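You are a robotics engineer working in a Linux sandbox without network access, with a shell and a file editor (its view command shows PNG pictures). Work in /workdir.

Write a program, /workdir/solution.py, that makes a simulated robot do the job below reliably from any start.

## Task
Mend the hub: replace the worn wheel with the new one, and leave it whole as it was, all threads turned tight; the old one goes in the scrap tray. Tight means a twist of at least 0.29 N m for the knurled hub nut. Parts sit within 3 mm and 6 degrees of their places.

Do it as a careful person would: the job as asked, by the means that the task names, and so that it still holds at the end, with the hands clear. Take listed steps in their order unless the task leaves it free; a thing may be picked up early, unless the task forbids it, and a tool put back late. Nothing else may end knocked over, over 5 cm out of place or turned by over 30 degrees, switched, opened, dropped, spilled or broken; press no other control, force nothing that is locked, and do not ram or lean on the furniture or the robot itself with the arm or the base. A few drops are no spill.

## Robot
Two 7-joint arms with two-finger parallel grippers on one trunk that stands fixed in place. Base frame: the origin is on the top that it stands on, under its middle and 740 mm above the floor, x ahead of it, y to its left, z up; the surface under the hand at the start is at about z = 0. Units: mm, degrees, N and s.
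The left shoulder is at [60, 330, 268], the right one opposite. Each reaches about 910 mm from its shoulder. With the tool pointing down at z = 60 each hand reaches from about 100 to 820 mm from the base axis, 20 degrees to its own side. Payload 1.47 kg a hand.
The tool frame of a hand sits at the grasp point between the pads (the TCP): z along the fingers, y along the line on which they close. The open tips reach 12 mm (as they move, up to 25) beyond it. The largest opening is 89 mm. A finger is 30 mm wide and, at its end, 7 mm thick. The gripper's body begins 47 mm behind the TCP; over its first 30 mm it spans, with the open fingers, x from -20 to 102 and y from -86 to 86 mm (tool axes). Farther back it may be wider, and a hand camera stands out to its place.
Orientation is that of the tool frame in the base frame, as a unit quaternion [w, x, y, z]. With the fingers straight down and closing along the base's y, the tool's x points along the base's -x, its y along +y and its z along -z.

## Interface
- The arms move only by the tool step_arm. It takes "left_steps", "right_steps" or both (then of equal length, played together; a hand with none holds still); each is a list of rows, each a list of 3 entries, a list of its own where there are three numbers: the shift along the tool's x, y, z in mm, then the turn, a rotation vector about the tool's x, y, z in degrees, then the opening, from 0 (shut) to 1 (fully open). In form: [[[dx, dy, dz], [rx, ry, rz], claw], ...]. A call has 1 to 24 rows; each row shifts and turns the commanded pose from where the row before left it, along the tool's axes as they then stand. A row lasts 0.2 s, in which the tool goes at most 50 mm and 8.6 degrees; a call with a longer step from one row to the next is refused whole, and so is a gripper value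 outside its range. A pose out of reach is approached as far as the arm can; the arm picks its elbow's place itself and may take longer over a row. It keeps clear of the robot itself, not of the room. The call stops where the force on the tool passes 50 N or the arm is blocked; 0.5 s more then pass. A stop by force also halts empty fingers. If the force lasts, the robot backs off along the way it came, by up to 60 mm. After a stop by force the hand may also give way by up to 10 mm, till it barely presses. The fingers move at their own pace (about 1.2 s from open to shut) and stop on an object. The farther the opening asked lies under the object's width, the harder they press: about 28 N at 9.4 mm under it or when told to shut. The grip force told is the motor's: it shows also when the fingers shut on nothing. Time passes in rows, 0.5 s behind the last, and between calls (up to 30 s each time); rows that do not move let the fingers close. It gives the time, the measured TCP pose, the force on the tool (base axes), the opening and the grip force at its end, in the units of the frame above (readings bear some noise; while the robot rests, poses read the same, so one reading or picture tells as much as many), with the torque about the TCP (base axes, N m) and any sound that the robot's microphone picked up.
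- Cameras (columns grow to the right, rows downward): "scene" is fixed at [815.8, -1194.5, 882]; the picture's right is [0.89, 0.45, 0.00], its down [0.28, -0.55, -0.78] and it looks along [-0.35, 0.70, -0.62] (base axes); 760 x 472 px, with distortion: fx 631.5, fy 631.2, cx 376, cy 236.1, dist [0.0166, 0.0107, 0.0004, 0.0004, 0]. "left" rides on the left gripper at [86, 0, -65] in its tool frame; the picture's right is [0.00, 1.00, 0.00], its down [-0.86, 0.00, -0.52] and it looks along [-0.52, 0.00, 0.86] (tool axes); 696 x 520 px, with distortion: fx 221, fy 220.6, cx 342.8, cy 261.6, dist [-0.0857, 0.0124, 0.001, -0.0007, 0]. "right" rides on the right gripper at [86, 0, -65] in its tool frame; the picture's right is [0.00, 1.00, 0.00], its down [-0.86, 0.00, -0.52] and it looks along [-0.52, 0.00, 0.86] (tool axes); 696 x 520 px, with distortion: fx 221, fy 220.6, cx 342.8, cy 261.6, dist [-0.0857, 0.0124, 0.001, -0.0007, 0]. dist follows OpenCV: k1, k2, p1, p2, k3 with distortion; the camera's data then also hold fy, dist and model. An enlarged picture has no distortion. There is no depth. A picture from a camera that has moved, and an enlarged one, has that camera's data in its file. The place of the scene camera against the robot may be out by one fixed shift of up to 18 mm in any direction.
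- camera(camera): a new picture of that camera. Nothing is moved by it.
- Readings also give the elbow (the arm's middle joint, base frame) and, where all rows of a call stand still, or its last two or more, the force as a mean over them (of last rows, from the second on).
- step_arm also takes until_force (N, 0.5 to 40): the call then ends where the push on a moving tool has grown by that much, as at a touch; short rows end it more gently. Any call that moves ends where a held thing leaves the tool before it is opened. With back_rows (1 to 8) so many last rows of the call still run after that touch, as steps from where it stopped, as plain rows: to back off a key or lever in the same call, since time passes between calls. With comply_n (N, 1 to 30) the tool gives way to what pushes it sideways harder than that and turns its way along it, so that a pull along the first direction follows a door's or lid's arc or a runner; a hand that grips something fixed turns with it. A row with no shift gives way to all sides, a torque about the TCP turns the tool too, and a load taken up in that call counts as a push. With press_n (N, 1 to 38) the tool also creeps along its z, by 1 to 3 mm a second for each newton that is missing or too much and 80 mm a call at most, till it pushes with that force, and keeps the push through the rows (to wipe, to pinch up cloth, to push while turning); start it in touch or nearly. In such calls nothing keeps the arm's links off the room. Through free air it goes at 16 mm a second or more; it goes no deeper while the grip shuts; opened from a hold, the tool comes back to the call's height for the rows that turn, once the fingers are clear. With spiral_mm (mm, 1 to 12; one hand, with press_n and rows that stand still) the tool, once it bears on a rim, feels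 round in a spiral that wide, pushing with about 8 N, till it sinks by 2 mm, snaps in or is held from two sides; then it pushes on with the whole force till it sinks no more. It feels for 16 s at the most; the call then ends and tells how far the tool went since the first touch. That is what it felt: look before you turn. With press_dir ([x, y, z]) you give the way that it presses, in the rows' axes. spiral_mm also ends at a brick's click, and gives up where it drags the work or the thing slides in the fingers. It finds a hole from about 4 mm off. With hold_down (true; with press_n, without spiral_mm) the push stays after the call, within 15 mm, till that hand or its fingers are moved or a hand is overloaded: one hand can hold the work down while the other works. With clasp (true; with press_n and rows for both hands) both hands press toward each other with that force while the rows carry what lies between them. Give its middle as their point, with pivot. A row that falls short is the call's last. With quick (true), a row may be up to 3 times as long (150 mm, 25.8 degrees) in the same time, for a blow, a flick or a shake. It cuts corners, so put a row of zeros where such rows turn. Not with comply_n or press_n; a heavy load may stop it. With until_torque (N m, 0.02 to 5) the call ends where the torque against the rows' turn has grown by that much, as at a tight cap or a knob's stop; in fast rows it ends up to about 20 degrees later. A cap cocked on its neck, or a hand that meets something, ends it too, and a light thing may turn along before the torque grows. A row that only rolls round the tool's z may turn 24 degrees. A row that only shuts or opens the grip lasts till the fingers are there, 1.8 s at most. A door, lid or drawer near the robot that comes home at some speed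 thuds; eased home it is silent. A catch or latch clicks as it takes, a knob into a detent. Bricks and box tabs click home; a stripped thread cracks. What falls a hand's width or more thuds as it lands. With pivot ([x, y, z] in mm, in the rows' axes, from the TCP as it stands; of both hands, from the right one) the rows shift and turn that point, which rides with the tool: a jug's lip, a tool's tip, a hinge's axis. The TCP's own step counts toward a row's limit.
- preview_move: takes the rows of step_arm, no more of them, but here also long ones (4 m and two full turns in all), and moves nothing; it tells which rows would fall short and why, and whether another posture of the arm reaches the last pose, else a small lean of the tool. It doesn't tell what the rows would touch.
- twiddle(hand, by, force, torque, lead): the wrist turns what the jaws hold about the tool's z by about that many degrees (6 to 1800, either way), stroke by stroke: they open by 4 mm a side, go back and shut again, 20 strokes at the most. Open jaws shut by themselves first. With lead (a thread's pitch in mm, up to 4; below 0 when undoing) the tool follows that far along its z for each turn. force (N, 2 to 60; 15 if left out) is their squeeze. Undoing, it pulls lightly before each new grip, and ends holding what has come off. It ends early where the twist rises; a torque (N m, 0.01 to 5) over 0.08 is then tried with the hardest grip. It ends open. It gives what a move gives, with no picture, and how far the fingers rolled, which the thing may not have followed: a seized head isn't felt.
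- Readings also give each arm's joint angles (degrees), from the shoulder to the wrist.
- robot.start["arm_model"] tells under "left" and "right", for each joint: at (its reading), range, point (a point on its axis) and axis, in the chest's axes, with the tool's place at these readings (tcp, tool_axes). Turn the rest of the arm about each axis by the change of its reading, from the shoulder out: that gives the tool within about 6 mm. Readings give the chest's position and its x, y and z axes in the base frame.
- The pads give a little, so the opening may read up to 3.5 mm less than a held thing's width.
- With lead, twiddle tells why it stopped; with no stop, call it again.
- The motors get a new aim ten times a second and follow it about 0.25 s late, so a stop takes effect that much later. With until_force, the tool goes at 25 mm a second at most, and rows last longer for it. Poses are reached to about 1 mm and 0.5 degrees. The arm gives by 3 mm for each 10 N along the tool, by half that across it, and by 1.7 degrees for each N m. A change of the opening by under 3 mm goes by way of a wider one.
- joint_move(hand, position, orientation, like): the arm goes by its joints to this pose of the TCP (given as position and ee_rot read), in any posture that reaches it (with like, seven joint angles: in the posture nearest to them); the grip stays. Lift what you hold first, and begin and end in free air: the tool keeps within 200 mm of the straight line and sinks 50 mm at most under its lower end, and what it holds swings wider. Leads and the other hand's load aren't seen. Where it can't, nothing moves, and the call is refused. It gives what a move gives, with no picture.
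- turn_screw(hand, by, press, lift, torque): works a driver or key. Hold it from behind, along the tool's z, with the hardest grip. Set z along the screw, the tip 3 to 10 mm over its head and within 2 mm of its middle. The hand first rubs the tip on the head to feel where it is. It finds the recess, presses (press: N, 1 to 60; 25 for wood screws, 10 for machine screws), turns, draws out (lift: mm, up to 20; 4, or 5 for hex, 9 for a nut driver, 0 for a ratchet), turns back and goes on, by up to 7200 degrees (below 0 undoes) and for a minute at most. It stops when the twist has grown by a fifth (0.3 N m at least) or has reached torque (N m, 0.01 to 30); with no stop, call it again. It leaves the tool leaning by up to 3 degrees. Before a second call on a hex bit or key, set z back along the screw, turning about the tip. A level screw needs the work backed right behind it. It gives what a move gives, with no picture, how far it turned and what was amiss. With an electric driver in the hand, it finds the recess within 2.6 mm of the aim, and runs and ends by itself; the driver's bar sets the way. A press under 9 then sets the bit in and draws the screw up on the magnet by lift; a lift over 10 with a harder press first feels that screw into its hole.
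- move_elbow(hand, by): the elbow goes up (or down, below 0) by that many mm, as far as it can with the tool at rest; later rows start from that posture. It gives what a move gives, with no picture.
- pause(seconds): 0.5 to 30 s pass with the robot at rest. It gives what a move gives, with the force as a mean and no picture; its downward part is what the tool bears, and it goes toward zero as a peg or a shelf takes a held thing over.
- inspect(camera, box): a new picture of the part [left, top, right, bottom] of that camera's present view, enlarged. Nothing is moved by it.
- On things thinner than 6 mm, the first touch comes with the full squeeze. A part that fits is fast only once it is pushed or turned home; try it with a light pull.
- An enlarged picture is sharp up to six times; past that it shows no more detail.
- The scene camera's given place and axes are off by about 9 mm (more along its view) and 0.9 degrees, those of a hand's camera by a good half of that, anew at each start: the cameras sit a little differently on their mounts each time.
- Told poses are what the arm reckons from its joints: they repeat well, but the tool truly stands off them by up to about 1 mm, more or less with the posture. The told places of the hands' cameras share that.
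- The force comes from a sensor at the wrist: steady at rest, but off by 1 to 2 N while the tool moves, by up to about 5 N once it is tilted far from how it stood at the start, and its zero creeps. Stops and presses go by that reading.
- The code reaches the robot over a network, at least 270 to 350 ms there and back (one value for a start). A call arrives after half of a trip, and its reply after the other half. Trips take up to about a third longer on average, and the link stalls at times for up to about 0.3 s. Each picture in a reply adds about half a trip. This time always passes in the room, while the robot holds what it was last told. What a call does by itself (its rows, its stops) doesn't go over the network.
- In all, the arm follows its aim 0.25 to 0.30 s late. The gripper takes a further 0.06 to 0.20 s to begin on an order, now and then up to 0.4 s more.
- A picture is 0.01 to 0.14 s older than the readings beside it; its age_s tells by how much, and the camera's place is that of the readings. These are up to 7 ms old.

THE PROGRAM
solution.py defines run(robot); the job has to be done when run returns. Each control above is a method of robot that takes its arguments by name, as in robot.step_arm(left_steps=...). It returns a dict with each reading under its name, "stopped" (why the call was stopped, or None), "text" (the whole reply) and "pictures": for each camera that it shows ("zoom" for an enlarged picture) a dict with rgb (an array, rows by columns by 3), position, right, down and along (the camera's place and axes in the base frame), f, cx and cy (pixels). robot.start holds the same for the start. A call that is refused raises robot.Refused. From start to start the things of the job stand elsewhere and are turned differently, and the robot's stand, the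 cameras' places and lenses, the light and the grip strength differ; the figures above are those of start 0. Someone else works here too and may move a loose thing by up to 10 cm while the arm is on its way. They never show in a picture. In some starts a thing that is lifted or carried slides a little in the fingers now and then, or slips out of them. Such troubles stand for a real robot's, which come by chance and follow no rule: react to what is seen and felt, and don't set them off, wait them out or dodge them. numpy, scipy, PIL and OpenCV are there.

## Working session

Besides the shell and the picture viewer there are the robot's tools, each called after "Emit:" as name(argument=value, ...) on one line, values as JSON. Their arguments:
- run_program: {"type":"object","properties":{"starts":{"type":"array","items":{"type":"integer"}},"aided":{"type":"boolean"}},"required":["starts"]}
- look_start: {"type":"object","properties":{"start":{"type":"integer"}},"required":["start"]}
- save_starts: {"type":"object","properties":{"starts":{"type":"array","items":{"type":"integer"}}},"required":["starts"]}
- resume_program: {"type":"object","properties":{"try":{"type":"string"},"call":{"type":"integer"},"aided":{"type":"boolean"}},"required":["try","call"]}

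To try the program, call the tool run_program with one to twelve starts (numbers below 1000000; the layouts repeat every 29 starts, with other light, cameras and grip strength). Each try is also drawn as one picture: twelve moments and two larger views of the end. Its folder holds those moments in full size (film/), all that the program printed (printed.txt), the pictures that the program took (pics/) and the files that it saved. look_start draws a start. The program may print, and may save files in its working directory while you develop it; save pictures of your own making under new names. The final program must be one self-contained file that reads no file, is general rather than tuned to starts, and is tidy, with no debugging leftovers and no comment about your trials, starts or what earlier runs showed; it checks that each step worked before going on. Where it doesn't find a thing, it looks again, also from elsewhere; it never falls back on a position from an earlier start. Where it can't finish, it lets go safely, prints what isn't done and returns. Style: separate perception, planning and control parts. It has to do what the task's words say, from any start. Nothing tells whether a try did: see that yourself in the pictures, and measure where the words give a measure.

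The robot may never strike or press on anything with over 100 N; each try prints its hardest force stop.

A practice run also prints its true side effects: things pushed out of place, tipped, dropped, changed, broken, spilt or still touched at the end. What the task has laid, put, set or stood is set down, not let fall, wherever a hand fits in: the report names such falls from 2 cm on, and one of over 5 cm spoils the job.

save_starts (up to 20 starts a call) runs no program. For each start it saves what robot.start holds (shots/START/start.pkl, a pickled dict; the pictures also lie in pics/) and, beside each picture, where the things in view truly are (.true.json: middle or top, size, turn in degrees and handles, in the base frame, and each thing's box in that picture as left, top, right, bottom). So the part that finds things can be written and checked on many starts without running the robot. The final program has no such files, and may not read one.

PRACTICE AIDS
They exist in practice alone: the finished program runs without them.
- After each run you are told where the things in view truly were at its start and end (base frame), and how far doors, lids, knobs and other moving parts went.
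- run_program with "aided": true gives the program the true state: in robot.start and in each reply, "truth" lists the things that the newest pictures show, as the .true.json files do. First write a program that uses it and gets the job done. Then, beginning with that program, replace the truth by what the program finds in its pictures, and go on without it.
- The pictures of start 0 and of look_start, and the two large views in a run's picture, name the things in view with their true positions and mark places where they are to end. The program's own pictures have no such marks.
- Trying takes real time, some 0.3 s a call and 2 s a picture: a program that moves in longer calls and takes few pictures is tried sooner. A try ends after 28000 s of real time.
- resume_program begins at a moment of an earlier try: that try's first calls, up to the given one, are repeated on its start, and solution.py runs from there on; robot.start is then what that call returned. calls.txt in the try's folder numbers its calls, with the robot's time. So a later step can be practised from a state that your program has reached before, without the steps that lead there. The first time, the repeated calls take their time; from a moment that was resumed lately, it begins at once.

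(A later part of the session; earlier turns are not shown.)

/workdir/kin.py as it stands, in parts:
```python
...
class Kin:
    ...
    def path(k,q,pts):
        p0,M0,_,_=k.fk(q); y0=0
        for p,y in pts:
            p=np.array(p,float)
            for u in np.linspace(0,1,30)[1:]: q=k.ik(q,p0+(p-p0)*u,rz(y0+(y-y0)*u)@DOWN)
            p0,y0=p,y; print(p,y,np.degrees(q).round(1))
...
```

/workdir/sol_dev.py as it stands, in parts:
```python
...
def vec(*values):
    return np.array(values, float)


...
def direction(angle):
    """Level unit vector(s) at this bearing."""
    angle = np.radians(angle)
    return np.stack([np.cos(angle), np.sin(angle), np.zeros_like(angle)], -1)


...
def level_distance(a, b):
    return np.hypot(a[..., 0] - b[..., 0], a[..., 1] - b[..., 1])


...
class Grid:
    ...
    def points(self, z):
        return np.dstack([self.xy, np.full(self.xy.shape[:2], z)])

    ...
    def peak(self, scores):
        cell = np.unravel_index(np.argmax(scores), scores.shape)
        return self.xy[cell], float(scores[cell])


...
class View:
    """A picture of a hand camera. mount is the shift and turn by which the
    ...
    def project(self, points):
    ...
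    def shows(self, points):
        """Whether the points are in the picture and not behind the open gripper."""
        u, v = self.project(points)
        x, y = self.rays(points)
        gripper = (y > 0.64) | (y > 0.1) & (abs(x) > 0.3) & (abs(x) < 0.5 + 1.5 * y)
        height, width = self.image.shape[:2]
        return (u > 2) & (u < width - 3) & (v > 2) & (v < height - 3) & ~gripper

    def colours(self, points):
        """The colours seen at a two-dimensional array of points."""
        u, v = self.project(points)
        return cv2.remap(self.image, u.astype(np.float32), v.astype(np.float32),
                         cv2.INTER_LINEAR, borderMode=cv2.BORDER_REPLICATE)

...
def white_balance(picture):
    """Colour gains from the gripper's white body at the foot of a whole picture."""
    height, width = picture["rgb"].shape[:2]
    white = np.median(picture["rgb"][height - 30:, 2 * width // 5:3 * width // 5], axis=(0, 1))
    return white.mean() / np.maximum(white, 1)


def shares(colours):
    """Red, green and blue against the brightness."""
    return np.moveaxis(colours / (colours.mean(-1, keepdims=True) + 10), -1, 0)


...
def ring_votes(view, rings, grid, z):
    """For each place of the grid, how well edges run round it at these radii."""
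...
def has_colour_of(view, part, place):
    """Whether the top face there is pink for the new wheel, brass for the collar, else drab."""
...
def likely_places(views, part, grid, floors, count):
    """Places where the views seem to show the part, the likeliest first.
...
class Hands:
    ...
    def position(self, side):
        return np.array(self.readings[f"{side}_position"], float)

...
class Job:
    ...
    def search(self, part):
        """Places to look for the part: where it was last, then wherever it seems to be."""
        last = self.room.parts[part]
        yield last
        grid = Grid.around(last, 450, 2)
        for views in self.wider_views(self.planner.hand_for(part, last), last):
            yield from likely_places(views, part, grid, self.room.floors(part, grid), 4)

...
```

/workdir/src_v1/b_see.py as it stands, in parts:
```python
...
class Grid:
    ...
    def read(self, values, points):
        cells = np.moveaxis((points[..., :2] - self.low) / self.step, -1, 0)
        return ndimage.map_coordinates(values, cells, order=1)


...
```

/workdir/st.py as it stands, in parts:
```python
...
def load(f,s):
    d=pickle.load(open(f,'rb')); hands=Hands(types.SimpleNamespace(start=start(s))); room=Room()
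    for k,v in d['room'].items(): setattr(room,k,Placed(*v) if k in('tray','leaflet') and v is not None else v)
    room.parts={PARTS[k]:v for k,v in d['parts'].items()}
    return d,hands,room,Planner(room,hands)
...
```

Emit:
run_program(starts=[43,44,45,46,47,48,49,50,51,52,53,54])

```text
start 43: the program ran to its end; ended at 606 s after 295 calls; force stops 0; side effects: none; picture: runs/032_start43/film.png
truly, at the start (base frame, mm): new wheel middle [109.0, 149.0, 63.0], turned -81.0 degrees; outer flange middle [225.0, -110.0, 86.0], turned -90.0 degrees; keyed collar middle [225.0, -110.0, 98.0], turned -90.0 degrees; knurled hub nut middle [225.0, -110.0, 113.0], turned -90.0 degrees; worn wheel middle [225.0, -110.0, 73.0], turned -90.0 degrees; scrap top [291.0, -398.0, 4.0], turned -94.0 degrees; leaflet middle [541.0, -88.0, 133.0], turned -89.0 degrees; scrap tray middle [291.0, -398.0, 13.0], turned -94.0 degrees; duct tape middle [580.0, -560.0, 24.0], turned -90.0 degrees; wheel rest middle [109.0, 149.0, 33.0], turned -81.0 degrees
truly, at the end (base frame, mm): new wheel middle [225.0, -110.0, 73.0], turned -81.0 degrees; outer flange middle [225.0, -110.0, 86.0], turned -90.0 degrees; keyed collar middle [225.0, -110.0, 98.0], turned -90.0 degrees; knurled hub nut middle [225.0, -110.0, 112.0], turned -115.0 degrees; worn wheel middle [292.0, -397.0, 11.0], turned -89.0 degrees; scrap top [292.0, -398.0, 4.0], turned -94.0 degrees; scrap tray middle [292.0, -398.0, 13.0], turned -94.0 degrees; wheel rest middle [107.0, 148.0, 33.0], turned -80.0 degrees; leaflet middle [541.0, -88.0, 133.0], turned -89.0 degrees
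The wheel is changed, and the nut is tight at 0.65 N m.

start 44: the program ran to its end; ended at 631 s after 310 calls; force stops 0; side effects: none; picture: runs/032_start44/film.png
truly, at the start (base frame, mm): new wheel middle [182.0, -49.0, 63.0], turned -67.0 degrees; outer flange middle [308.0, -202.0, 86.0], turned -45.0 degrees; keyed collar middle [308.0, -202.0, 98.0], turned -45.0 degrees; knurled hub nut middle [308.0, -202.0, 113.0], turned -45.0 degrees; worn wheel middle [308.0, -202.0, 73.0], turned -45.0 degrees; scrap top [506.0, -413.0, 4.0], turned -28.0 degrees; scrap tray middle [506.0, -413.0, 13.0], turned -28.0 degrees; leaflet middle [472.0, 18.0, 133.0], turned -36.0 degrees; wheel rest middle [182.0, -49.0, 33.0], turned -67.0 degrees
truly, at the end (base frame, mm): new wheel middle [307.0, -202.0, 73.0], turned -66.0 degrees; outer flange middle [308.0, -201.0, 86.0], turned -31.0 degrees; keyed collar middle [308.0, -202.0, 98.0], turned -47.0 degrees; knurled hub nut middle [308.0, -202.0, 112.0], turned 48.0 degrees; worn wheel middle [505.0, -398.0, 11.0], turned -44.0 degrees; scrap top [507.0, -414.0, 4.0], turned -28.0 degrees; leaflet middle [472.0, 18.0, 133.0], turned -36.0 degrees; wheel rest middle [182.0, -49.0, 33.0], turned -67.0 degrees
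The wheel is changed, and the nut is tight at 0.56 N m.

start 45: the program ran to its end; ended at 259 s after 122 calls; force stops 0; side effects: none; picture: runs/032_start45/film.png
truly, at the start (base frame, mm): new wheel middle [122.0, -108.0, 63.0], turned -74.0 degrees; outer flange middle [343.0, -166.0, 86.0], turned -45.0 degrees; keyed collar middle [343.0, -166.0, 98.0], turned -45.0 degrees; knurled hub nut middle [343.0, -166.0, 113.0], turned -45.0 degrees; worn wheel middle [343.0, -166.0, 73.0], turned -45.0 degrees; scrap top [447.0, -371.0, 4.0], turned -73.0 degrees; scrap tray middle [447.0, -371.0, 13.0], turned -73.0 degrees; leaflet middle [600.0, -45.0, 133.0], turned -54.0 degrees; wheel rest middle [122.0, -108.0, 33.0], turned -74.0 degrees
truly, at the end (base frame, mm): new wheel middle [122.0, -108.0, 63.0], turned -74.0 degrees; outer flange middle [343.0, -166.0, 86.0], turned -45.0 degrees; keyed collar middle [343.0, -166.0, 98.0], turned -45.0 degrees; knurled hub nut middle [343.0, -166.0, 113.0], turned -45.0 degrees; worn wheel middle [343.0, -166.0, 73.0], turned -45.0 degrees; scrap top [447.0, -371.0, 4.0], turned -73.0 degrees; leaflet middle [600.0, -45.0, 133.0], turned -54.0 degrees; scrap tray middle [447.0, -371.0, 13.0], turned -73.0 degrees; duct tape middle [912.0, -234.0, 24.0], turned -45.0 degrees; wheel rest middle [122.0, -108.0, 33.0], turned -74.0 degrees
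Trouble: the hub isn't where it seemed to be.
Trouble: the hub isn't where it seemed to be.
Trouble: the hub isn't where it seemed to be.
Trouble: the hub isn't where it seemed to be.
Trouble: the hub isn't where it seemed to be.
Trouble: the hub isn't where it seemed to be.
Trouble: the hub isn't where it seemed to be.
Trouble: the hub isn't where it seemed to be.
Not done: look over the bench; take off the hub nut; take off the keyed collar; take off the outer flange; put the worn wheel in the scrap tray; fit the new wheel; refit the outer flange; refit the keyed collar; refit the hub nut; take the hands away

start 46: the program ran to its end; ended at 589 s after 286 calls; force stops 0; side effects: none; picture: runs/032_start46/film.png
truly, at the start (base frame, mm): new wheel middle [218.0, 32.0, 63.0], turned -79.0 degrees; outer flange middle [343.0, -166.0, 86.0], turned -45.0 degrees; keyed collar middle [343.0, -166.0, 98.0], turned -45.0 degrees; knurled hub nut middle [343.0, -166.0, 113.0], turned -45.0 degrees; worn wheel middle [343.0, -166.0, 73.0], turned -45.0 degrees; scrap top [535.0, -372.0, 4.0], turned -48.0 degrees; leaflet middle [557.0, 43.0, 133.0], turned -44.0 degrees; scrap tray middle [535.0, -372.0, 13.0], turned -48.0 degrees; wheel rest middle [218.0, 32.0, 33.0], turned -79.0 degrees
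truly, at the end (base frame, mm): new wheel middle [343.0, -166.0, 73.0], turned -80.0 degrees; outer flange middle [343.0, -166.0, 86.0], turned -46.0 degrees; keyed collar middle [343.0, -166.0, 98.0], turned -46.0 degrees; knurled hub nut middle [343.0, -166.0, 112.0], turned 22.0 degrees; worn wheel middle [534.0, -369.0, 11.0], turned -44.0 degrees; scrap top [536.0, -372.0, 4.0], turned -48.0 degrees; wheel rest middle [218.0, 32.0, 33.0], turned -79.0 degrees; leaflet middle [557.0, 43.0, 133.0], turned -44.0 degrees
The wheel is changed, and the nut is tight at 0.50 N m.

start 47: the program ran to its end; ended at 666 s after 331 calls; force stops 0; side effects: none; picture: runs/032_start47/film.png
truly, at the start (base frame, mm): new wheel middle [90.0, 113.0, 63.0], turned -15.0 degrees; outer flange middle [272.0, -96.0, 86.0], turned -45.0 degrees; keyed collar middle [272.0, -96.0, 98.0], turned -45.0 degrees; knurled hub nut middle [272.0, -96.0, 113.0], turned -45.0 degrees; worn wheel middle [272.0, -96.0, 73.0], turned -45.0 degrees; scrap top [488.0, -213.0, 4.0], turned -58.0 degrees; leaflet middle [579.0, 62.0, 133.0], turned -46.0 degrees; scrap tray middle [488.0, -213.0, 13.0], turned -58.0 degrees
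truly, at the end (base frame, mm): new wheel middle [273.0, -95.0, 73.0], turned -46.0 degrees; outer flange middle [272.0, -95.0, 86.0], turned -87.0 degrees; keyed collar middle [272.0, -95.0, 98.0], turned -46.0 degrees; knurled hub nut middle [272.0, -96.0, 112.0], turned -55.0 degrees; worn wheel middle [486.0, -213.0, 11.0], turned -45.0 degrees; scrap top [488.0, -213.0, 4.0], turned -58.0 degrees; wheel rest middle [91.0, 113.0, 33.0], turned -15.0 degrees; leaflet middle [579.0, 62.0, 133.0], turned -46.0 degrees
Trouble: stopped in row 13 (left hand): the held thing left the tool; the commanded pose is now the measured one.
Trouble: stopped in row 8 (left hand): the held thing left the tool; the commanded pose is now the measured one.
Trouble: stopped in row 9 (left hand): the held thing left the tool; the commanded pose is now the measured one.
The wheel is changed, and the nut is tight at 0.50 N m.

start 48: the program ran to its end; ended at 1067 s after 515 calls; force stops 0; side effects: none; picture: runs/032_start48/film.png
truly, at the start (base frame, mm): new wheel middle [178.0, 62.0, 63.0], turned -47.0 degrees; outer flange middle [308.0, -202.0, 86.0], turned -45.0 degrees; keyed collar middle [308.0, -202.0, 98.0], turned -45.0 degrees; knurled hub nut middle [308.0, -202.0, 113.0], turned -45.0 degrees; worn wheel middle [308.0, -202.0, 73.0], turned -45.0 degrees; scrap top [403.0, -461.0, 4.0], turned -16.0 degrees; leaflet middle [537.0, -73.0, 133.0], turned -50.0 degrees; scrap tray middle [403.0, -461.0, 13.0], turned -16.0 degrees; wheel rest middle [178.0, 62.0, 33.0], turned -47.0 degrees
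truly, at the end (base frame, mm): new wheel middle [308.0, -202.0, 73.0], turned -47.0 degrees; outer flange middle [307.0, -202.0, 86.0], turned -46.0 degrees; keyed collar middle [307.0, -202.0, 98.0], turned -44.0 degrees; knurled hub nut middle [128.0, -235.0, 24.0], turned -120.0 degrees; worn wheel middle [396.0, -445.0, 11.0], turned -45.0 degrees; scrap top [403.0, -462.0, 4.0], turned -16.0 degrees; wheel rest middle [178.0, 62.0, 33.0], turned -47.0 degrees; scrap tray middle [403.0, -462.0, 13.0], turned -16.0 degrees; leaflet middle [537.0, -73.0, 133.0], turned -50.0 degrees
Trouble: stopped in row 13 (left hand): the held thing left the tool; the commanded pose is now the measured one.
Trouble: the keyed collar isn't seen where it should be.
Trouble: stopped in row 8 (left hand): the held thing left the tool; the commanded pose is now the measured one.
Trouble: stopped in row 8 (left hand): the held thing left the tool; the commanded pose is now the measured one.
Trouble: stopped in row 9 (left hand): the held thing left the tool; the commanded pose is now the measured one.
Trouble: the hub nut isn't to be found.
Trouble: the hub nut isn't to be found.
Trouble: the hub nut isn't to be found.
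Trouble: the hub nut isn't to be found.
Trouble: the hub nut isn't to be found.
Trouble: the hub nut isn't to be found.
Not done: refit the hub nut; take the hands away

start 49: the program ran to its end; ended at 626 s after 300 calls; force stops 0; side effects: none; picture: runs/032_start49/film.png
truly, at the start (base frame, mm): new wheel middle [131.0, -76.0, 63.0], turned -58.0 degrees; outer flange middle [308.0, -202.0, 86.0], turned -45.0 degrees; keyed collar middle [308.0, -202.0, 98.0], turned -45.0 degrees; knurled hub nut middle [308.0, -202.0, 113.0], turned -45.0 degrees; worn wheel middle [308.0, -202.0, 73.0], turned -45.0 degrees; scrap top [520.0, -474.0, 4.0], turned -75.0 degrees; leaflet middle [445.0, 35.0, 133.0], turned -27.0 degrees; scrap tray middle [520.0, -474.0, 13.0], turned -75.0 degrees; wheel rest middle [131.0, -76.0, 33.0], turned -58.0 degrees
truly, at the end (base frame, mm): new wheel middle [307.0, -201.0, 73.0], turned -66.0 degrees; outer flange middle [308.0, -202.0, 86.0], turned -45.0 degrees; keyed collar middle [307.0, -202.0, 98.0], turned -45.0 degrees; knurled hub nut middle [308.0, -202.0, 112.0], turned 23.0 degrees; worn wheel middle [509.0, -474.0, 11.0], turned -44.0 degrees; scrap top [521.0, -475.0, 4.0], turned -75.0 degrees; leaflet middle [445.0, 35.0, 133.0], turned -27.0 degrees; wheel rest middle [131.0, -76.0, 33.0], turned -58.0 degrees
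Trouble: stopped in row 9 (left hand): the held thing left the tool; the commanded pose is now the measured one.
The wheel is changed, and the nut is tight at 0.61 N m.

start 50: the program ran to its end; ended at 582 s after 286 calls; force stops 0; side effects: none; picture: runs/032_start50/film.png
truly, at the start (base frame, mm): new wheel middle [93.0, -143.0, 63.0], turned -21.0 degrees; outer flange middle [308.0, -202.0, 86.0], turned -45.0 degrees; keyed collar middle [308.0, -202.0, 98.0], turned -45.0 degrees; knurled hub nut middle [308.0, -202.0, 113.0], turned -45.0 degrees; worn wheel middle [308.0, -202.0, 73.0], turned -45.0 degrees; scrap top [413.0, -400.0, 4.0], turned -29.0 degrees; leaflet middle [478.0, 15.0, 133.0], turned -35.0 degrees; scrap tray middle [413.0, -400.0, 13.0], turned -29.0 degrees
truly, at the end (base frame, mm): new wheel middle [307.0, -201.0, 73.0], turned -36.0 degrees; outer flange middle [307.0, -201.0, 86.0], turned -31.0 degrees; keyed collar middle [307.0, -202.0, 98.0], turned -49.0 degrees; knurled hub nut middle [308.0, -202.0, 112.0], turned 24.0 degrees; worn wheel middle [410.0, -385.0, 11.0], turned -44.0 degrees; scrap top [413.0, -400.0, 4.0], turned -29.0 degrees; leaflet middle [478.0, 15.0, 133.0], turned -35.0 degrees; scrap tray middle [413.0, -400.0, 13.0], turned -29.0 degrees
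The wheel is changed, and the nut is tight at 0.58 N m.

start 51: the program ran to its end; ended at 662 s after 322 calls; force stops 0; side effects: none; picture: runs/032_start51/film.png
truly, at the start (base frame, mm): new wheel middle [174.0, 134.0, 63.0], turned -119.0 degrees; outer flange middle [275.0, -160.0, 86.0], turned -90.0 degrees; keyed collar middle [275.0, -160.0, 98.0], turned -90.0 degrees; knurled hub nut middle [275.0, -160.0, 113.0], turned -90.0 degrees; worn wheel middle [275.0, -160.0, 73.0], turned -90.0 degrees; scrap top [382.0, -491.0, 4.0], turned -92.0 degrees; leaflet middle [549.0, -135.0, 133.0], turned -98.0 degrees; scrap tray middle [382.0, -491.0, 13.0], turned -92.0 degrees; wheel rest middle [174.0, 134.0, 33.0], turned -119.0 degrees; duct tape middle [630.0, -610.0, 24.0], turned -90.0 degrees
truly, at the end (base frame, mm): new wheel middle [275.0, -160.0, 73.0], turned -120.0 degrees; outer flange middle [275.0, -160.0, 86.0], turned 80.0 degrees; keyed collar middle [275.0, -160.0, 98.0], turned -90.0 degrees; knurled hub nut middle [275.0, -160.0, 112.0], turned -43.0 degrees; worn wheel middle [372.0, -480.0, 11.0], turned -75.0 degrees; scrap top [383.0, -492.0, 4.0], turned -92.0 degrees; wheel rest middle [173.0, 133.0, 33.0], turned -119.0 degrees; scrap tray middle [383.0, -492.0, 13.0], turned -92.0 degrees
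Trouble: the outer flange isn't seen where it should be.
The wheel is changed, and the nut is tight at 0.50 N m.

start 52: the program ran to its end; ended at 598 s after 294 calls; force stops 0; side effects: none; picture: runs/032_start52/film.png
truly, at the start (base frame, mm): new wheel middle [94.0, 104.0, 63.0], turned -31.0 degrees; outer flange middle [308.0, -131.0, 86.0], turned -45.0 degrees; keyed collar middle [308.0, -131.0, 98.0], turned -45.0 degrees; knurled hub nut middle [308.0, -131.0, 113.0], turned -45.0 degrees; worn wheel middle [308.0, -131.0, 73.0], turned -45.0 degrees; scrap top [534.0, -349.0, 4.0], turned -36.0 degrees; leaflet middle [550.0, -4.0, 133.0], turned -50.0 degrees; scrap tray middle [534.0, -349.0, 13.0], turned -36.0 degrees
truly, at the end (base frame, mm): new wheel middle [307.0, -131.0, 73.0], turned -47.0 degrees; outer flange middle [307.0, -131.0, 86.0], turned -31.0 degrees; keyed collar middle [307.0, -131.0, 98.0], turned -45.0 degrees; knurled hub nut middle [308.0, -131.0, 112.0], turned -14.0 degrees; worn wheel middle [536.0, -335.0, 11.0], turned -44.0 degrees; scrap top [534.0, -349.0, 4.0], turned -36.0 degrees; wheel rest middle [95.0, 104.0, 33.0], turned -31.0 degrees; leaflet middle [550.0, -4.0, 133.0], turned -50.0 degrees
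The wheel is changed, and the nut is tight at 0.51 N m.

start 53: the program ran to its end; ended at 587 s after 288 calls; force stops 0; side effects: none; picture: runs/032_start53/film.png
truly, at the start (base frame, mm): new wheel middle [127.0, 121.0, 63.0], turned -37.0 degrees; outer flange middle [237.0, -131.0, 86.0], turned -45.0 degrees; keyed collar middle [237.0, -131.0, 98.0], turned -45.0 degrees; knurled hub nut middle [237.0, -131.0, 113.0], turned -45.0 degrees; worn wheel middle [237.0, -131.0, 73.0], turned -45.0 degrees; scrap top [325.0, -344.0, 4.0], turned -30.0 degrees; leaflet middle [519.0, 49.0, 133.0], turned -47.0 degrees; scrap tray middle [325.0, -344.0, 13.0], turned -30.0 degrees; wheel rest middle [127.0, 121.0, 33.0], turned -37.0 degrees
truly, at the end (base frame, mm): new wheel middle [237.0, -130.0, 73.0], turned -38.0 degrees; outer flange middle [237.0, -131.0, 86.0], turned -46.0 degrees; keyed collar middle [237.0, -131.0, 98.0], turned -47.0 degrees; knurled hub nut middle [237.0, -131.0, 112.0], turned -18.0 degrees; worn wheel middle [327.0, -343.0, 11.0], turned -70.0 degrees; scrap top [325.0, -345.0, 4.0], turned -30.0 degrees; leaflet middle [519.0, 49.0, 133.0], turned -47.0 degrees; wheel rest middle [126.0, 121.0, 33.0], turned -37.0 degrees; scrap tray middle [325.0, -345.0, 13.0], turned -30.0 degrees
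The wheel is changed, and the nut is tight at 0.64 N m.

start 54: the program ran to its end; ended at 573 s after 281 calls; force stops 0; side effects: none; picture: runs/032_start54/film.png
truly, at the start (base frame, mm): new wheel middle [105.0, 158.0, 63.0], turned -121.0 degrees; outer flange middle [225.0, -110.0, 86.0], turned -90.0 degrees; keyed collar middle [225.0, -110.0, 98.0], turned -90.0 degrees; knurled hub nut middle [225.0, -110.0, 113.0], turned -90.0 degrees; worn wheel middle [225.0, -110.0, 73.0], turned -90.0 degrees; scrap top [268.0, -333.0, 4.0], turned -85.0 degrees; leaflet middle [538.0, -155.0, 133.0], turned -88.0 degrees; duct tape middle [580.0, -560.0, 24.0], turned -90.0 degrees; scrap tray middle [268.0, -333.0, 13.0], turned -85.0 degrees
truly, at the end (base frame, mm): new wheel middle [225.0, -110.0, 73.0], turned -122.0 degrees; outer flange middle [225.0, -110.0, 86.0], turned -88.0 degrees; keyed collar middle [225.0, -110.0, 98.0], turned -90.0 degrees; knurled hub nut middle [225.0, -110.0, 112.0], turned -84.0 degrees; worn wheel middle [268.0, -330.0, 11.0], turned -90.0 degrees; scrap top [269.0, -334.0, 4.0], turned -85.0 degrees; wheel rest middle [104.0, 157.0, 33.0], turned -120.0 degrees; scrap tray middle [269.0, -334.0, 13.0], turned -85.0 degrees
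The wheel is changed, and the nut is tight at 0.49 N m.
```

```bash
cd /workdir && ls runs/032_start45/pics | grep png | head -30 | tr '\n' ' '; echo; head -32 runs/032_start45/calls.txt | tr '\n' ';'; cat m2.py; ls runs/032_start48/pics | grep png | tail -30 | tr '\n' ' '
```

```text
000_left.png 000_right.png 000_scene.png 004_left.png 007_left.png 009_left.png 012_right.png 014_right.png 017_right.png 021_zoom.png 024_left.png 026_left.png 029_left.png 032_right.png 034_right.png 037_right.png 041_zoom.png 044_left.png 046_left.png 049_left.png 052_right.png 054_right.png 057_right.png 061_zoom.png 064_left.png 066_left.png 069_left.png 072_right.png 074_right.png 077_right.png 
1 1.0 s step_arm;2 2.9 s step_arm;3 4.5 s step_arm;4 4.8 s camera;5 7.7 s joint_move;6 8.1 s camera;7 11.1 s joint_move;8 11.5 s camera;9 13.6 s joint_move;10 13.9 s camera;11 16.7 s joint_move;12 17.1 s camera;13 20.2 s joint_move;14 20.6 s camera;15 25.6 s joint_move;16 28.7 s joint_move;17 29.0 s inspect;18 32.9 s joint_move;19 33.3 s camera;20 36.3 s joint_move;21 36.6 s camera;22 39.6 s joint_move;23 40.0 s camera;24 46.4 s joint_move;25 46.8 s camera;26 49.6 s joint_move;27 50.0 s camera;28 53.0 s joint_move;29 53.4 s camera;30 58.4 s joint_move;31 61.5 s joint_move;32 61.8 s inspect;import sys
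from PIL import Image
H=int(sys.argv[1])
ims=[Image.open(f).convert('RGB') for f in sys.argv[2:]]
ims=[i.resize((int(i.width*H/i.height),H)) for i in ims]
o=Image.new('RGB',(sum(i.width for i in ims),H)); x=0
for i in ims: o.paste(i,(x,0)); x+=i.width
o.save('my/m.png')
496_right.png 498_right.png 501_zoom.png 503_zoom.png 507_zoom.png 511_left.png 514_left.png 517_zoom.png 519_zoom.png 521_left.png 523_left.png 525_left.png 527_right.png 529_right.png 531_right.png 535_zoom.png 537_zoom.png 541_zoom.png 544_left.png 547_left.png 550_zoom.png 552_zoom.png 554_left.png 556_left.png 558_left.png 560_right.png 562_right.png 565_right.png 568_zoom.png 570_zoom.png 
```

View /workdir/runs/032_start45/film.png

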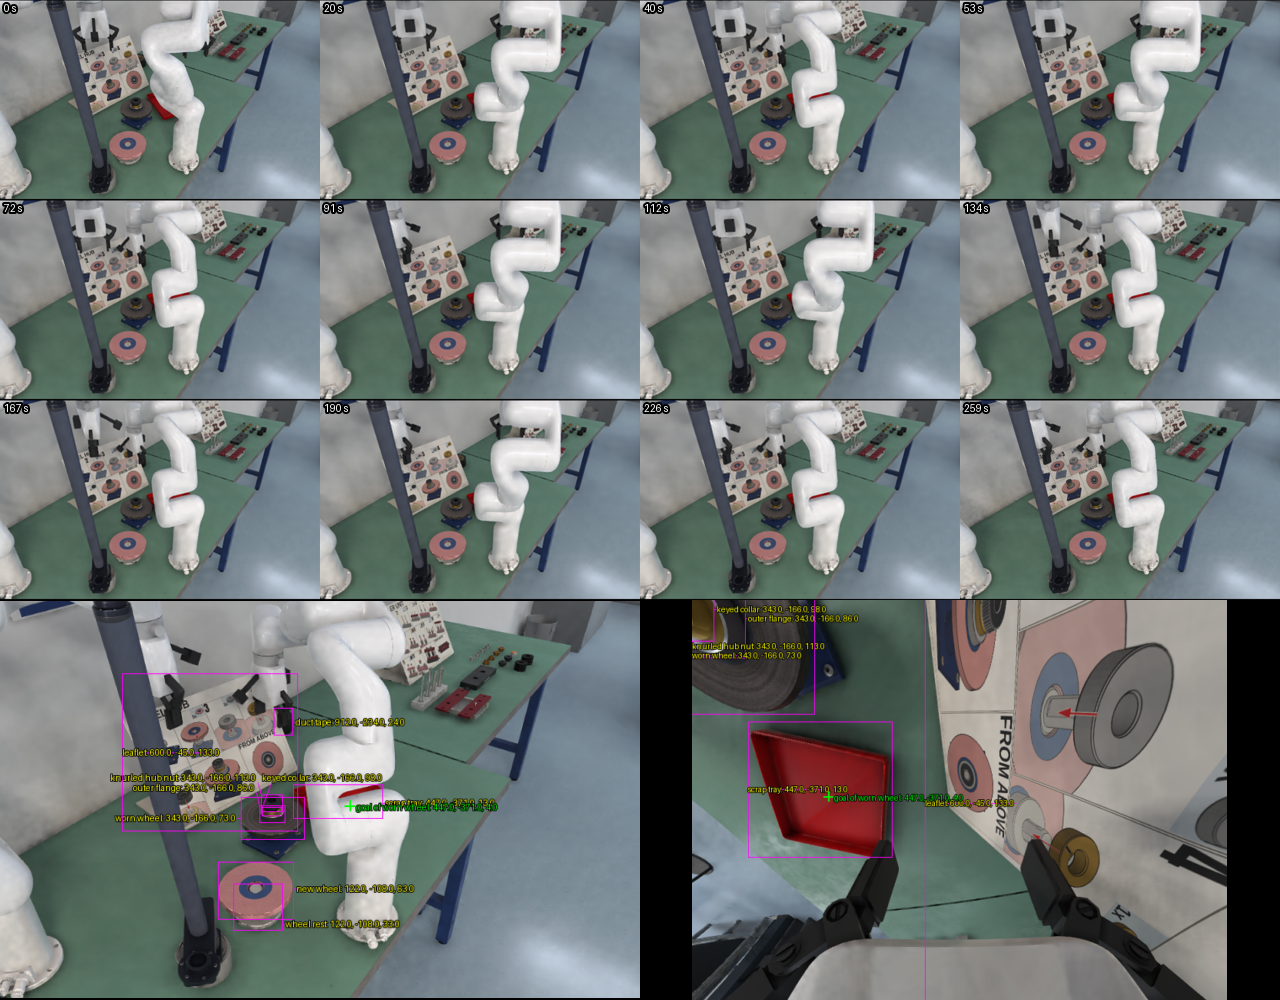

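```bash
cd /workdir && cat > off.py <<'E'
import json,glob,re,os,numpy as np
from PIL import Image
import sol_dev as S
def pic(f):
    d=json.load(open(f[:-4]+".json")); d=d.get("camera",d) if "position" not in d else d
    d={k:(np.array(v,float) if isinstance(v,list) else v) for k,v in d.items()}
    d["rgb"]=np.array(Image.open(f).convert("RGB")); return d
def balances(run): return {s:S.white_balance(pic(f"runs/{run}/pics/000_{s}.png")) for s in S.SIDES}
def survey_views(run,skip=0):
    b=balances(run)
    fs=[f for f in sorted(glob.glob(f"runs/{run}/pics/*.png")) if re.search(r"/(?!000)\d+_(left|right)",f)][skip:skip+6]
    return [S.View(pic(f),b[f.split("_")[-1][:-4]]) for f in fs],fs
E
cat runs/032_start45/pics/004_left.json; python3 - <<'E'
from off import *
np.set_printoptions(precision=2,suppress=True)
V,fs=survey_views("032_start45"); print(balances("032_start45"))
for w,z in((S.WORN_WHEEL,66),(S.NEW_WHEEL,56)):
    print(w.name,S.likely_places(V,w,S.WORK_AREA,[(z,True)],5))
p=S.vec(343,-166,66); part=S.WORN_WHEEL
for v in V:
    radii = part.radius * np.array([0.65, 0.75, 0.85])[:, None, None]
    pts = p + part.height * S.UP + radii * S.direction(np.arange(0, 360, 10)); sh=v.shows(pts)
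    if sh.any():
        c=np.median(v.colours(pts)[sh],0); print(v.shows(p),sh.mean(),c,S.shares(c),S.has_colour_of(v,part,p))
g=S.WORK_AREA; top=79
shown=np.sum([v.shows(g.points(top)) for v in V],0); votes=sum(S.ring_votes(v,[74.75,34],g,top) for v in V)/(shown+1)
for _ in range(6):
    pl,sc=g.peak(votes); votes[S.level_distance(g.xy,pl)<75]=-1; print(pl,round(sc,3))
E
python3 m2.py 330 runs/032_start45/pics/00[479]_left.png runs/032_start45/pics/012_right.png
```

```text
{"position": [185.3, -34.3, 494.3], "right": [-0.1697, 0.9855, -0.0035], "down": [0.8433, 0.1471, 0.517], "along": [0.51, 0.0848, -0.856], "f": 221.0, "cx": 342.8, "cy": 261.6, "fy": 220.6, "dist": [-0.0857, 0.0124, 0.001, -0.0007, 0], "model": "radial", "age_s": 0.041}{'left': array([1., 1., 1.]), 'right': array([1.03, 0.99, 0.98])}
worn wheel [array([ 600., -172.,   66.]), array([ 345., -166.,   66.]), array([ 852., -253.,   66.]), array([534., -37.,  66.]), array([600., 215.,  66.])]
new wheel [array([ 123., -109.,   56.]), array([ 621., -166.,   56.]), array([546., -40.,  56.]), array([738., 323.,  56.]), array([ 441., -304.,   56.])]
True 1.0 [76.09 68.85 65.38] [0.95 0.86 0.82] True
True 1.0 [70.97 63.51 60.2 ] [0.95 0.85 0.8 ] True
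True 1.0 [71.51 64.22 61.28] [0.95 0.85 0.81] True
True 1.0 [66.82 61.81 60.89] [0.91 0.84 0.83] True
True 1.0 [69.9  65.04 64.34] [0.91 0.85 0.84] True
True 1.0 [65.93 61.07 60.27] [0.91 0.84 0.83] True
[ 126. -109.] 0.518
[ 600. -172.] 0.448
[ 345. -166.] 0.426
[ 852. -253.] 0.259
[534. -37.] 0.255
[600. 215.] 0.225
```

View /workdir/my/m.png

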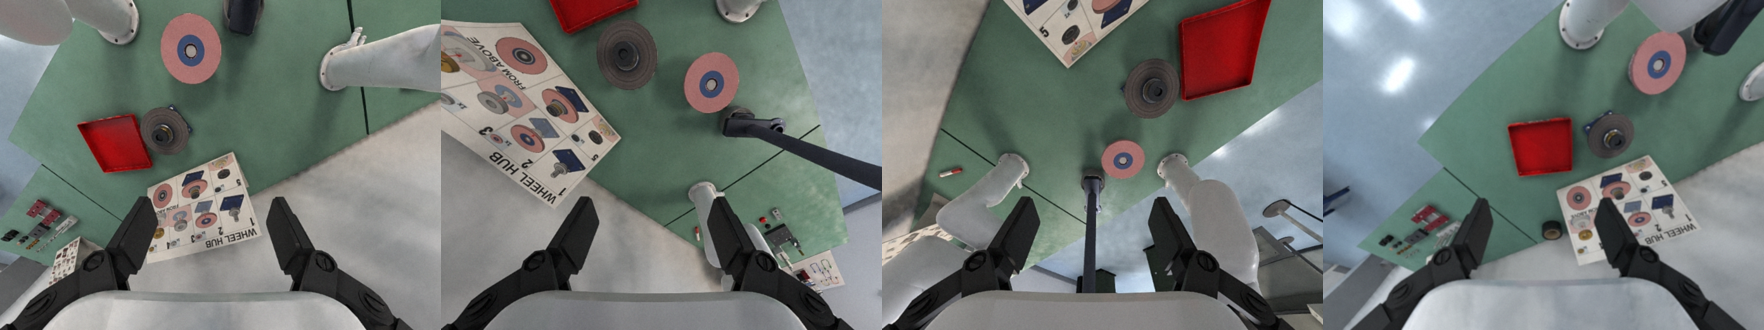

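```bash
cd /workdir && python3 - <<'E'
from off import *
run="032_start48"; b=balances(run); p=S.vec(128,-235,24)
tiles=[]
for f in sorted(glob.glob(f"runs/{run}/pics/*.png")):
    n=int(os.path.basename(f)[:3])
    if n<330 or n>440 or "scene" in f: continue
    d=pic(f); v=S.View(d,np.ones(3))
    if v.shows(p):
        u,w=v.project(p); r=d["f"]*70/np.linalg.norm(p-v.position)
        tiles.append(Image.fromarray(d["rgb"]).crop((int(u-r),int(w-r),int(u+r),int(w+r))).resize((250,250),Image.BICUBIC)); print(os.path.basename(f),v.position.round())
o=Image.new("RGB",(1500,500))
for i,t in enumerate(tiles[:12]): o.paste(t,(i%6*250,i//6*250))
o.save("my/m.png")
E
```

```text
337_zoom.png [ 384. -162.  215.]
378_left.png [ 136. -147.  315.]
381_left.png [ 162. -147.  315.]
389_left.png [186. -36. 495.]
391_left.png [ 271. -107.  494.]
393_left.png [357. -21. 494.]
395_right.png [ 246. -415.  495.]
397_right.png [ 331. -486.  494.]
399_right.png [ 417. -399.  494.]
411_left.png [ 136. -148.  315.]
414_left.png [ 162. -146.  315.]
421_left.png [186. -36. 494.]
424_left.png [ 271. -108.  494.]
426_left.png [358. -21. 494.]
428_right.png [ 246. -415.  494.]
430_right.png [ 331. -486.  494.]
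432_right.png [ 418. -400.  494.]
```

View /workdir/my/m.png

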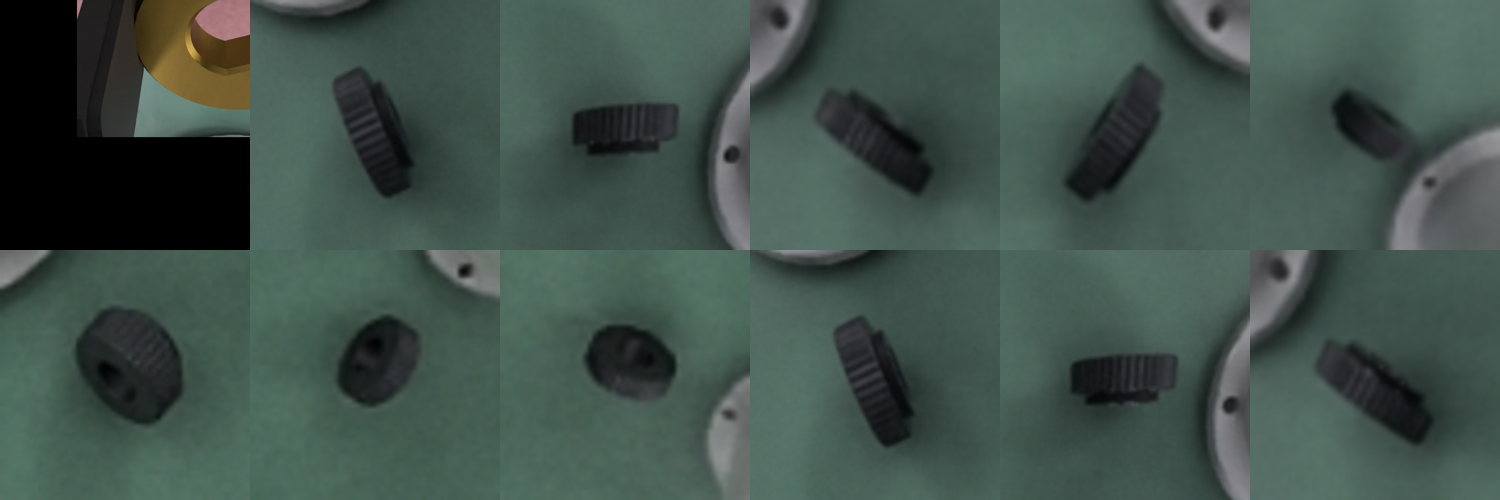

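View /workdir/runs/032_start48/film.png

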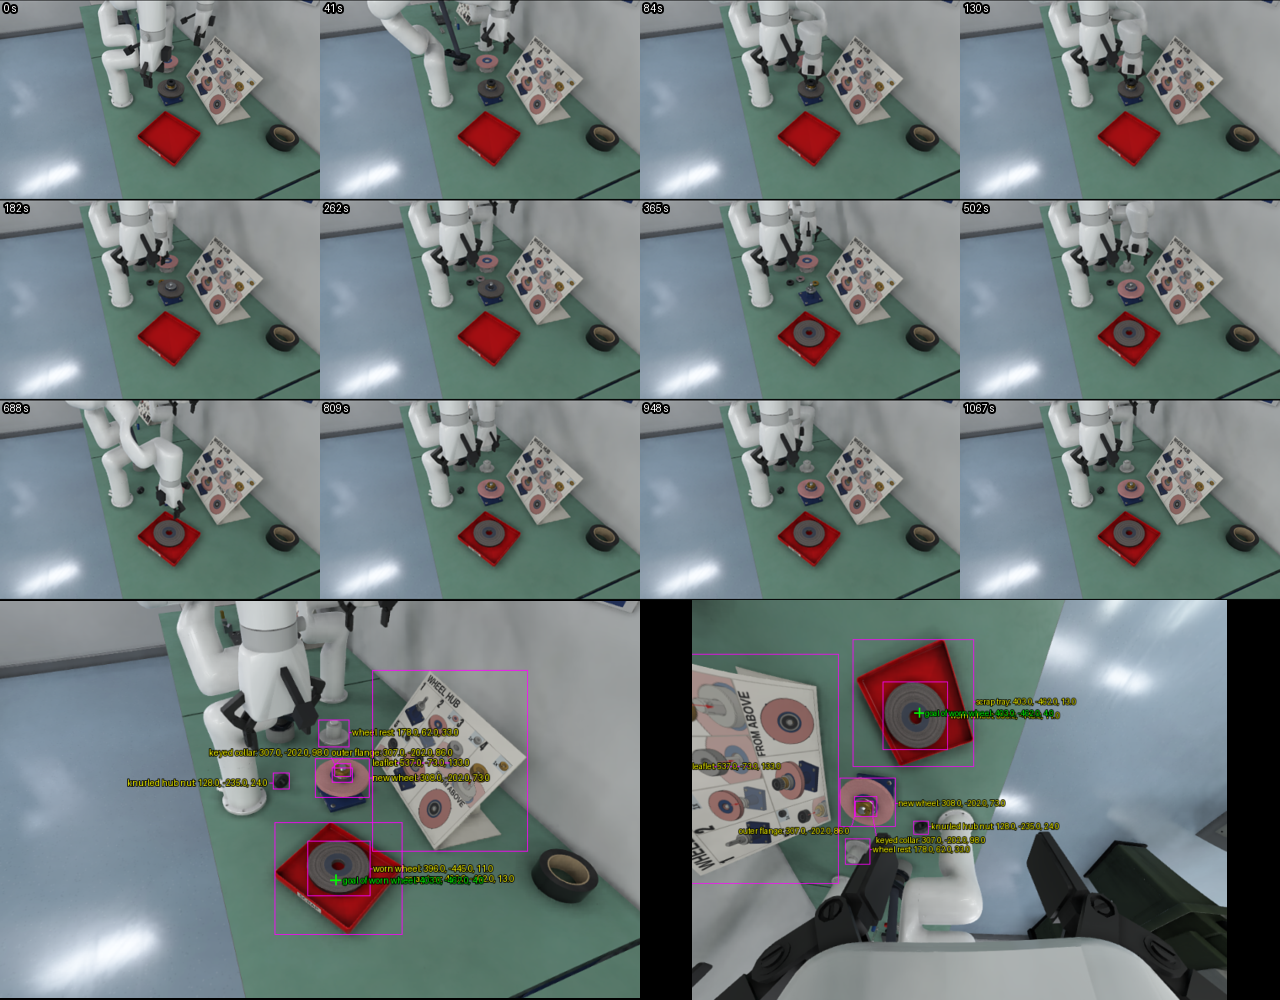

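```bash
cd /workdir && python3 - <<'E'
import re,glob
names={"hub nut":"knurled hub nut"}
n=0
for d in sorted(glob.glob("runs/0*_*")):
    try: L=open(d+"/log.txt").read().split("\n")
    except: continue
    for i,l in enumerate(L):
        m=re.match(r"  !! (\w+) (hub nut|keyed collar|outer flange) .*(left the tool|isn't in the fingers)",l)
        if m:
            nm="truth "+names.get(m.group(2),m.group(2))
            before=[x.split(nm)[1] for x in L[:i] if nm in x][-2:]; after=[x.split(nm)[1] for x in L[i:i+14] if nm in x][:1]
            n+=1; print(d[5:],m.group(1),m.group(2)[-6:],before,after)
print(n)
E
grep -hE "truth (knurled|keyed|outer)" runs/*/log.txt | awk -F', ' '{t=$NF+0; if (t>25) print}' | head -20
```

```text
023_start8 take_off collar [' [308, -131, 132, -46, 0]', ' [376, 37, 5, -46, 0]'] [' [376, 38, 132, -46, 0]']
023_start8 put_on collar [' [397, -30, 10, 43, 0]', ' [397, -30, 5, 43, 0]'] [' [396, -30, 132, 43, 0]']
023_start9 put_on collar [' [291, 95, 5, -45, 0]', ' [375, 64, 5, -40, 0]'] []
024_start14 take_off flange [' [225, -109, 134, -90, 0]', ' [239, -51, 86, -88, 0]'] []
024_start14 take_off flange [' [225, -109, 134, -90, 0]', ' [239, -51, 86, -88, 0]'] []
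024_start14 take_off flange [' [225, -109, 134, -90, 0]', ' [239, -51, 86, -88, 0]'] []
024_start14 take_off flange [' [225, -109, 134, -90, 0]', ' [239, -51, 86, -88, 0]'] []
024_start16 take_off collar [] [' [343, -167, 132, -45, 0]']
024_start16 put_on collar [' [188, 32, 132, 0, 0]', ' [238, -34, 5, -18, 0]'] []
024_start16 put_on collar [' [238, -34, 5, -18, 0]', ' [239, -36, 5, -20, 0]'] []
025_start0 put_on flange [' [332, 178, 7, -45, 0]', ' [323, 124, 7, -48, 0]'] []
025_start14 put_on collar [' [354, -136, 5, -39, 0]', ' [353, -138, 5, -40, 0]'] [' [353, -139, 132, -39, 0]']
025_start28 take_off ub nut [' [307, -202, 137, 46, 1]', ' [363, -167, 89, 91, 0]'] []
025_start28 take_off collar [' [308, -202, 98, -47, 0]'] [' [306, -203, 133, -47, 0]']
025_start28 put_on ub nut [' [446, -198, 10, 103, 0]', ' [447, -195, 10, 103, 0]'] []
026_start28 put_on flange [' [251, -324, 16, -93, 2]', ' [249, -325, 7, -93, 0]'] []
026_start34 take_off flange [] []
026_start34 put_on flange [' [103, 96, 7, -46, 0]', ' [103, 91, 7, -45, 0]'] []
026_start35 put_on flange [' [333, 138, 7, -91, 0]', ' [337, 136, 7, -94, 0]'] []
026_start36 take_off collar [' [237, -131, 98, -52, 0]'] []
026_start38 take_off ub nut [' [344, -166, 124, -144, 1]', ' [343, -166, 119, -146, 0]'] []
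21
```

```bash
cd /workdir && python3 - <<'E'
from off import *
run="032_start48"
fs=[f for f in sorted(glob.glob(f"runs/{run}/pics/*.png")) if 345<=int(os.path.basename(f)[:3])<=378]
o=Image.new("RGB",(200*len(fs),200))
for i,f in enumerate(fs):
    d=pic(f); a=d["along"]; p=d["position"]+a*(19-d["position"][2])/a[2]; print(os.path.basename(f),p.round()); o.paste(Image.fromarray(d["rgb"]).resize((200,200)),(200*i,0))
o.save("my/m.png")
E
sed -n '296,345p' runs/032_start48/calls.txt | awk '{printf "%s %s %s; ",$1,$2,substr($4,1,4)}'
```

```text
346_zoom.png [ 263. -215.   19.]
349_zoom.png [ 116. -103.   19.]
352_zoom.png [ 156. -162.   19.]
361_zoom.png [ 118. -102.   19.]
364_zoom.png [ 158. -162.   19.]
375_zoom.png [ 110. -160.   19.]
378_left.png [271. -32.  19.]
296 615.7 step; 297 617.0 step; 298 618.6 step; 299 620.2 step; 300 620.7 insp; 301 623.5 join; 302 625.2 join; 303 625.5 insp; 304 627.4 step; 305 629.5 step; 306 629.9 insp; 307 632.5 step; 308 634.2 step; 309 636.5 step; 310 638.0 step; 311 639.6 step; 312 640.7 step; 313 642.6 step; 314 644.2 step; 315 644.6 insp; 316 646.5 step; 317 648.6 step; 318 649.0 insp; 319 651.6 step; 320 653.3 step; 321 655.9 step; 322 657.5 step; 323 659.0 step; 324 660.1 step; 325 662.0 step; 326 664.9 join; 327 666.9 join; 328 667.4 insp; 329 671.2 join; 330 674.2 join; 331 674.6 came; 332 677.5 join; 333 679.8 join; 334 680.2 came; 335 684.0 join; 336 687.5 join; 337 687.9 insp; 338 689.5 step; 339 689.9 insp; 340 693.6 join; 341 694.1 came; 342 697.0 join; 343 697.3 came; 344 700.4 join; 345 700.8 came; 
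```

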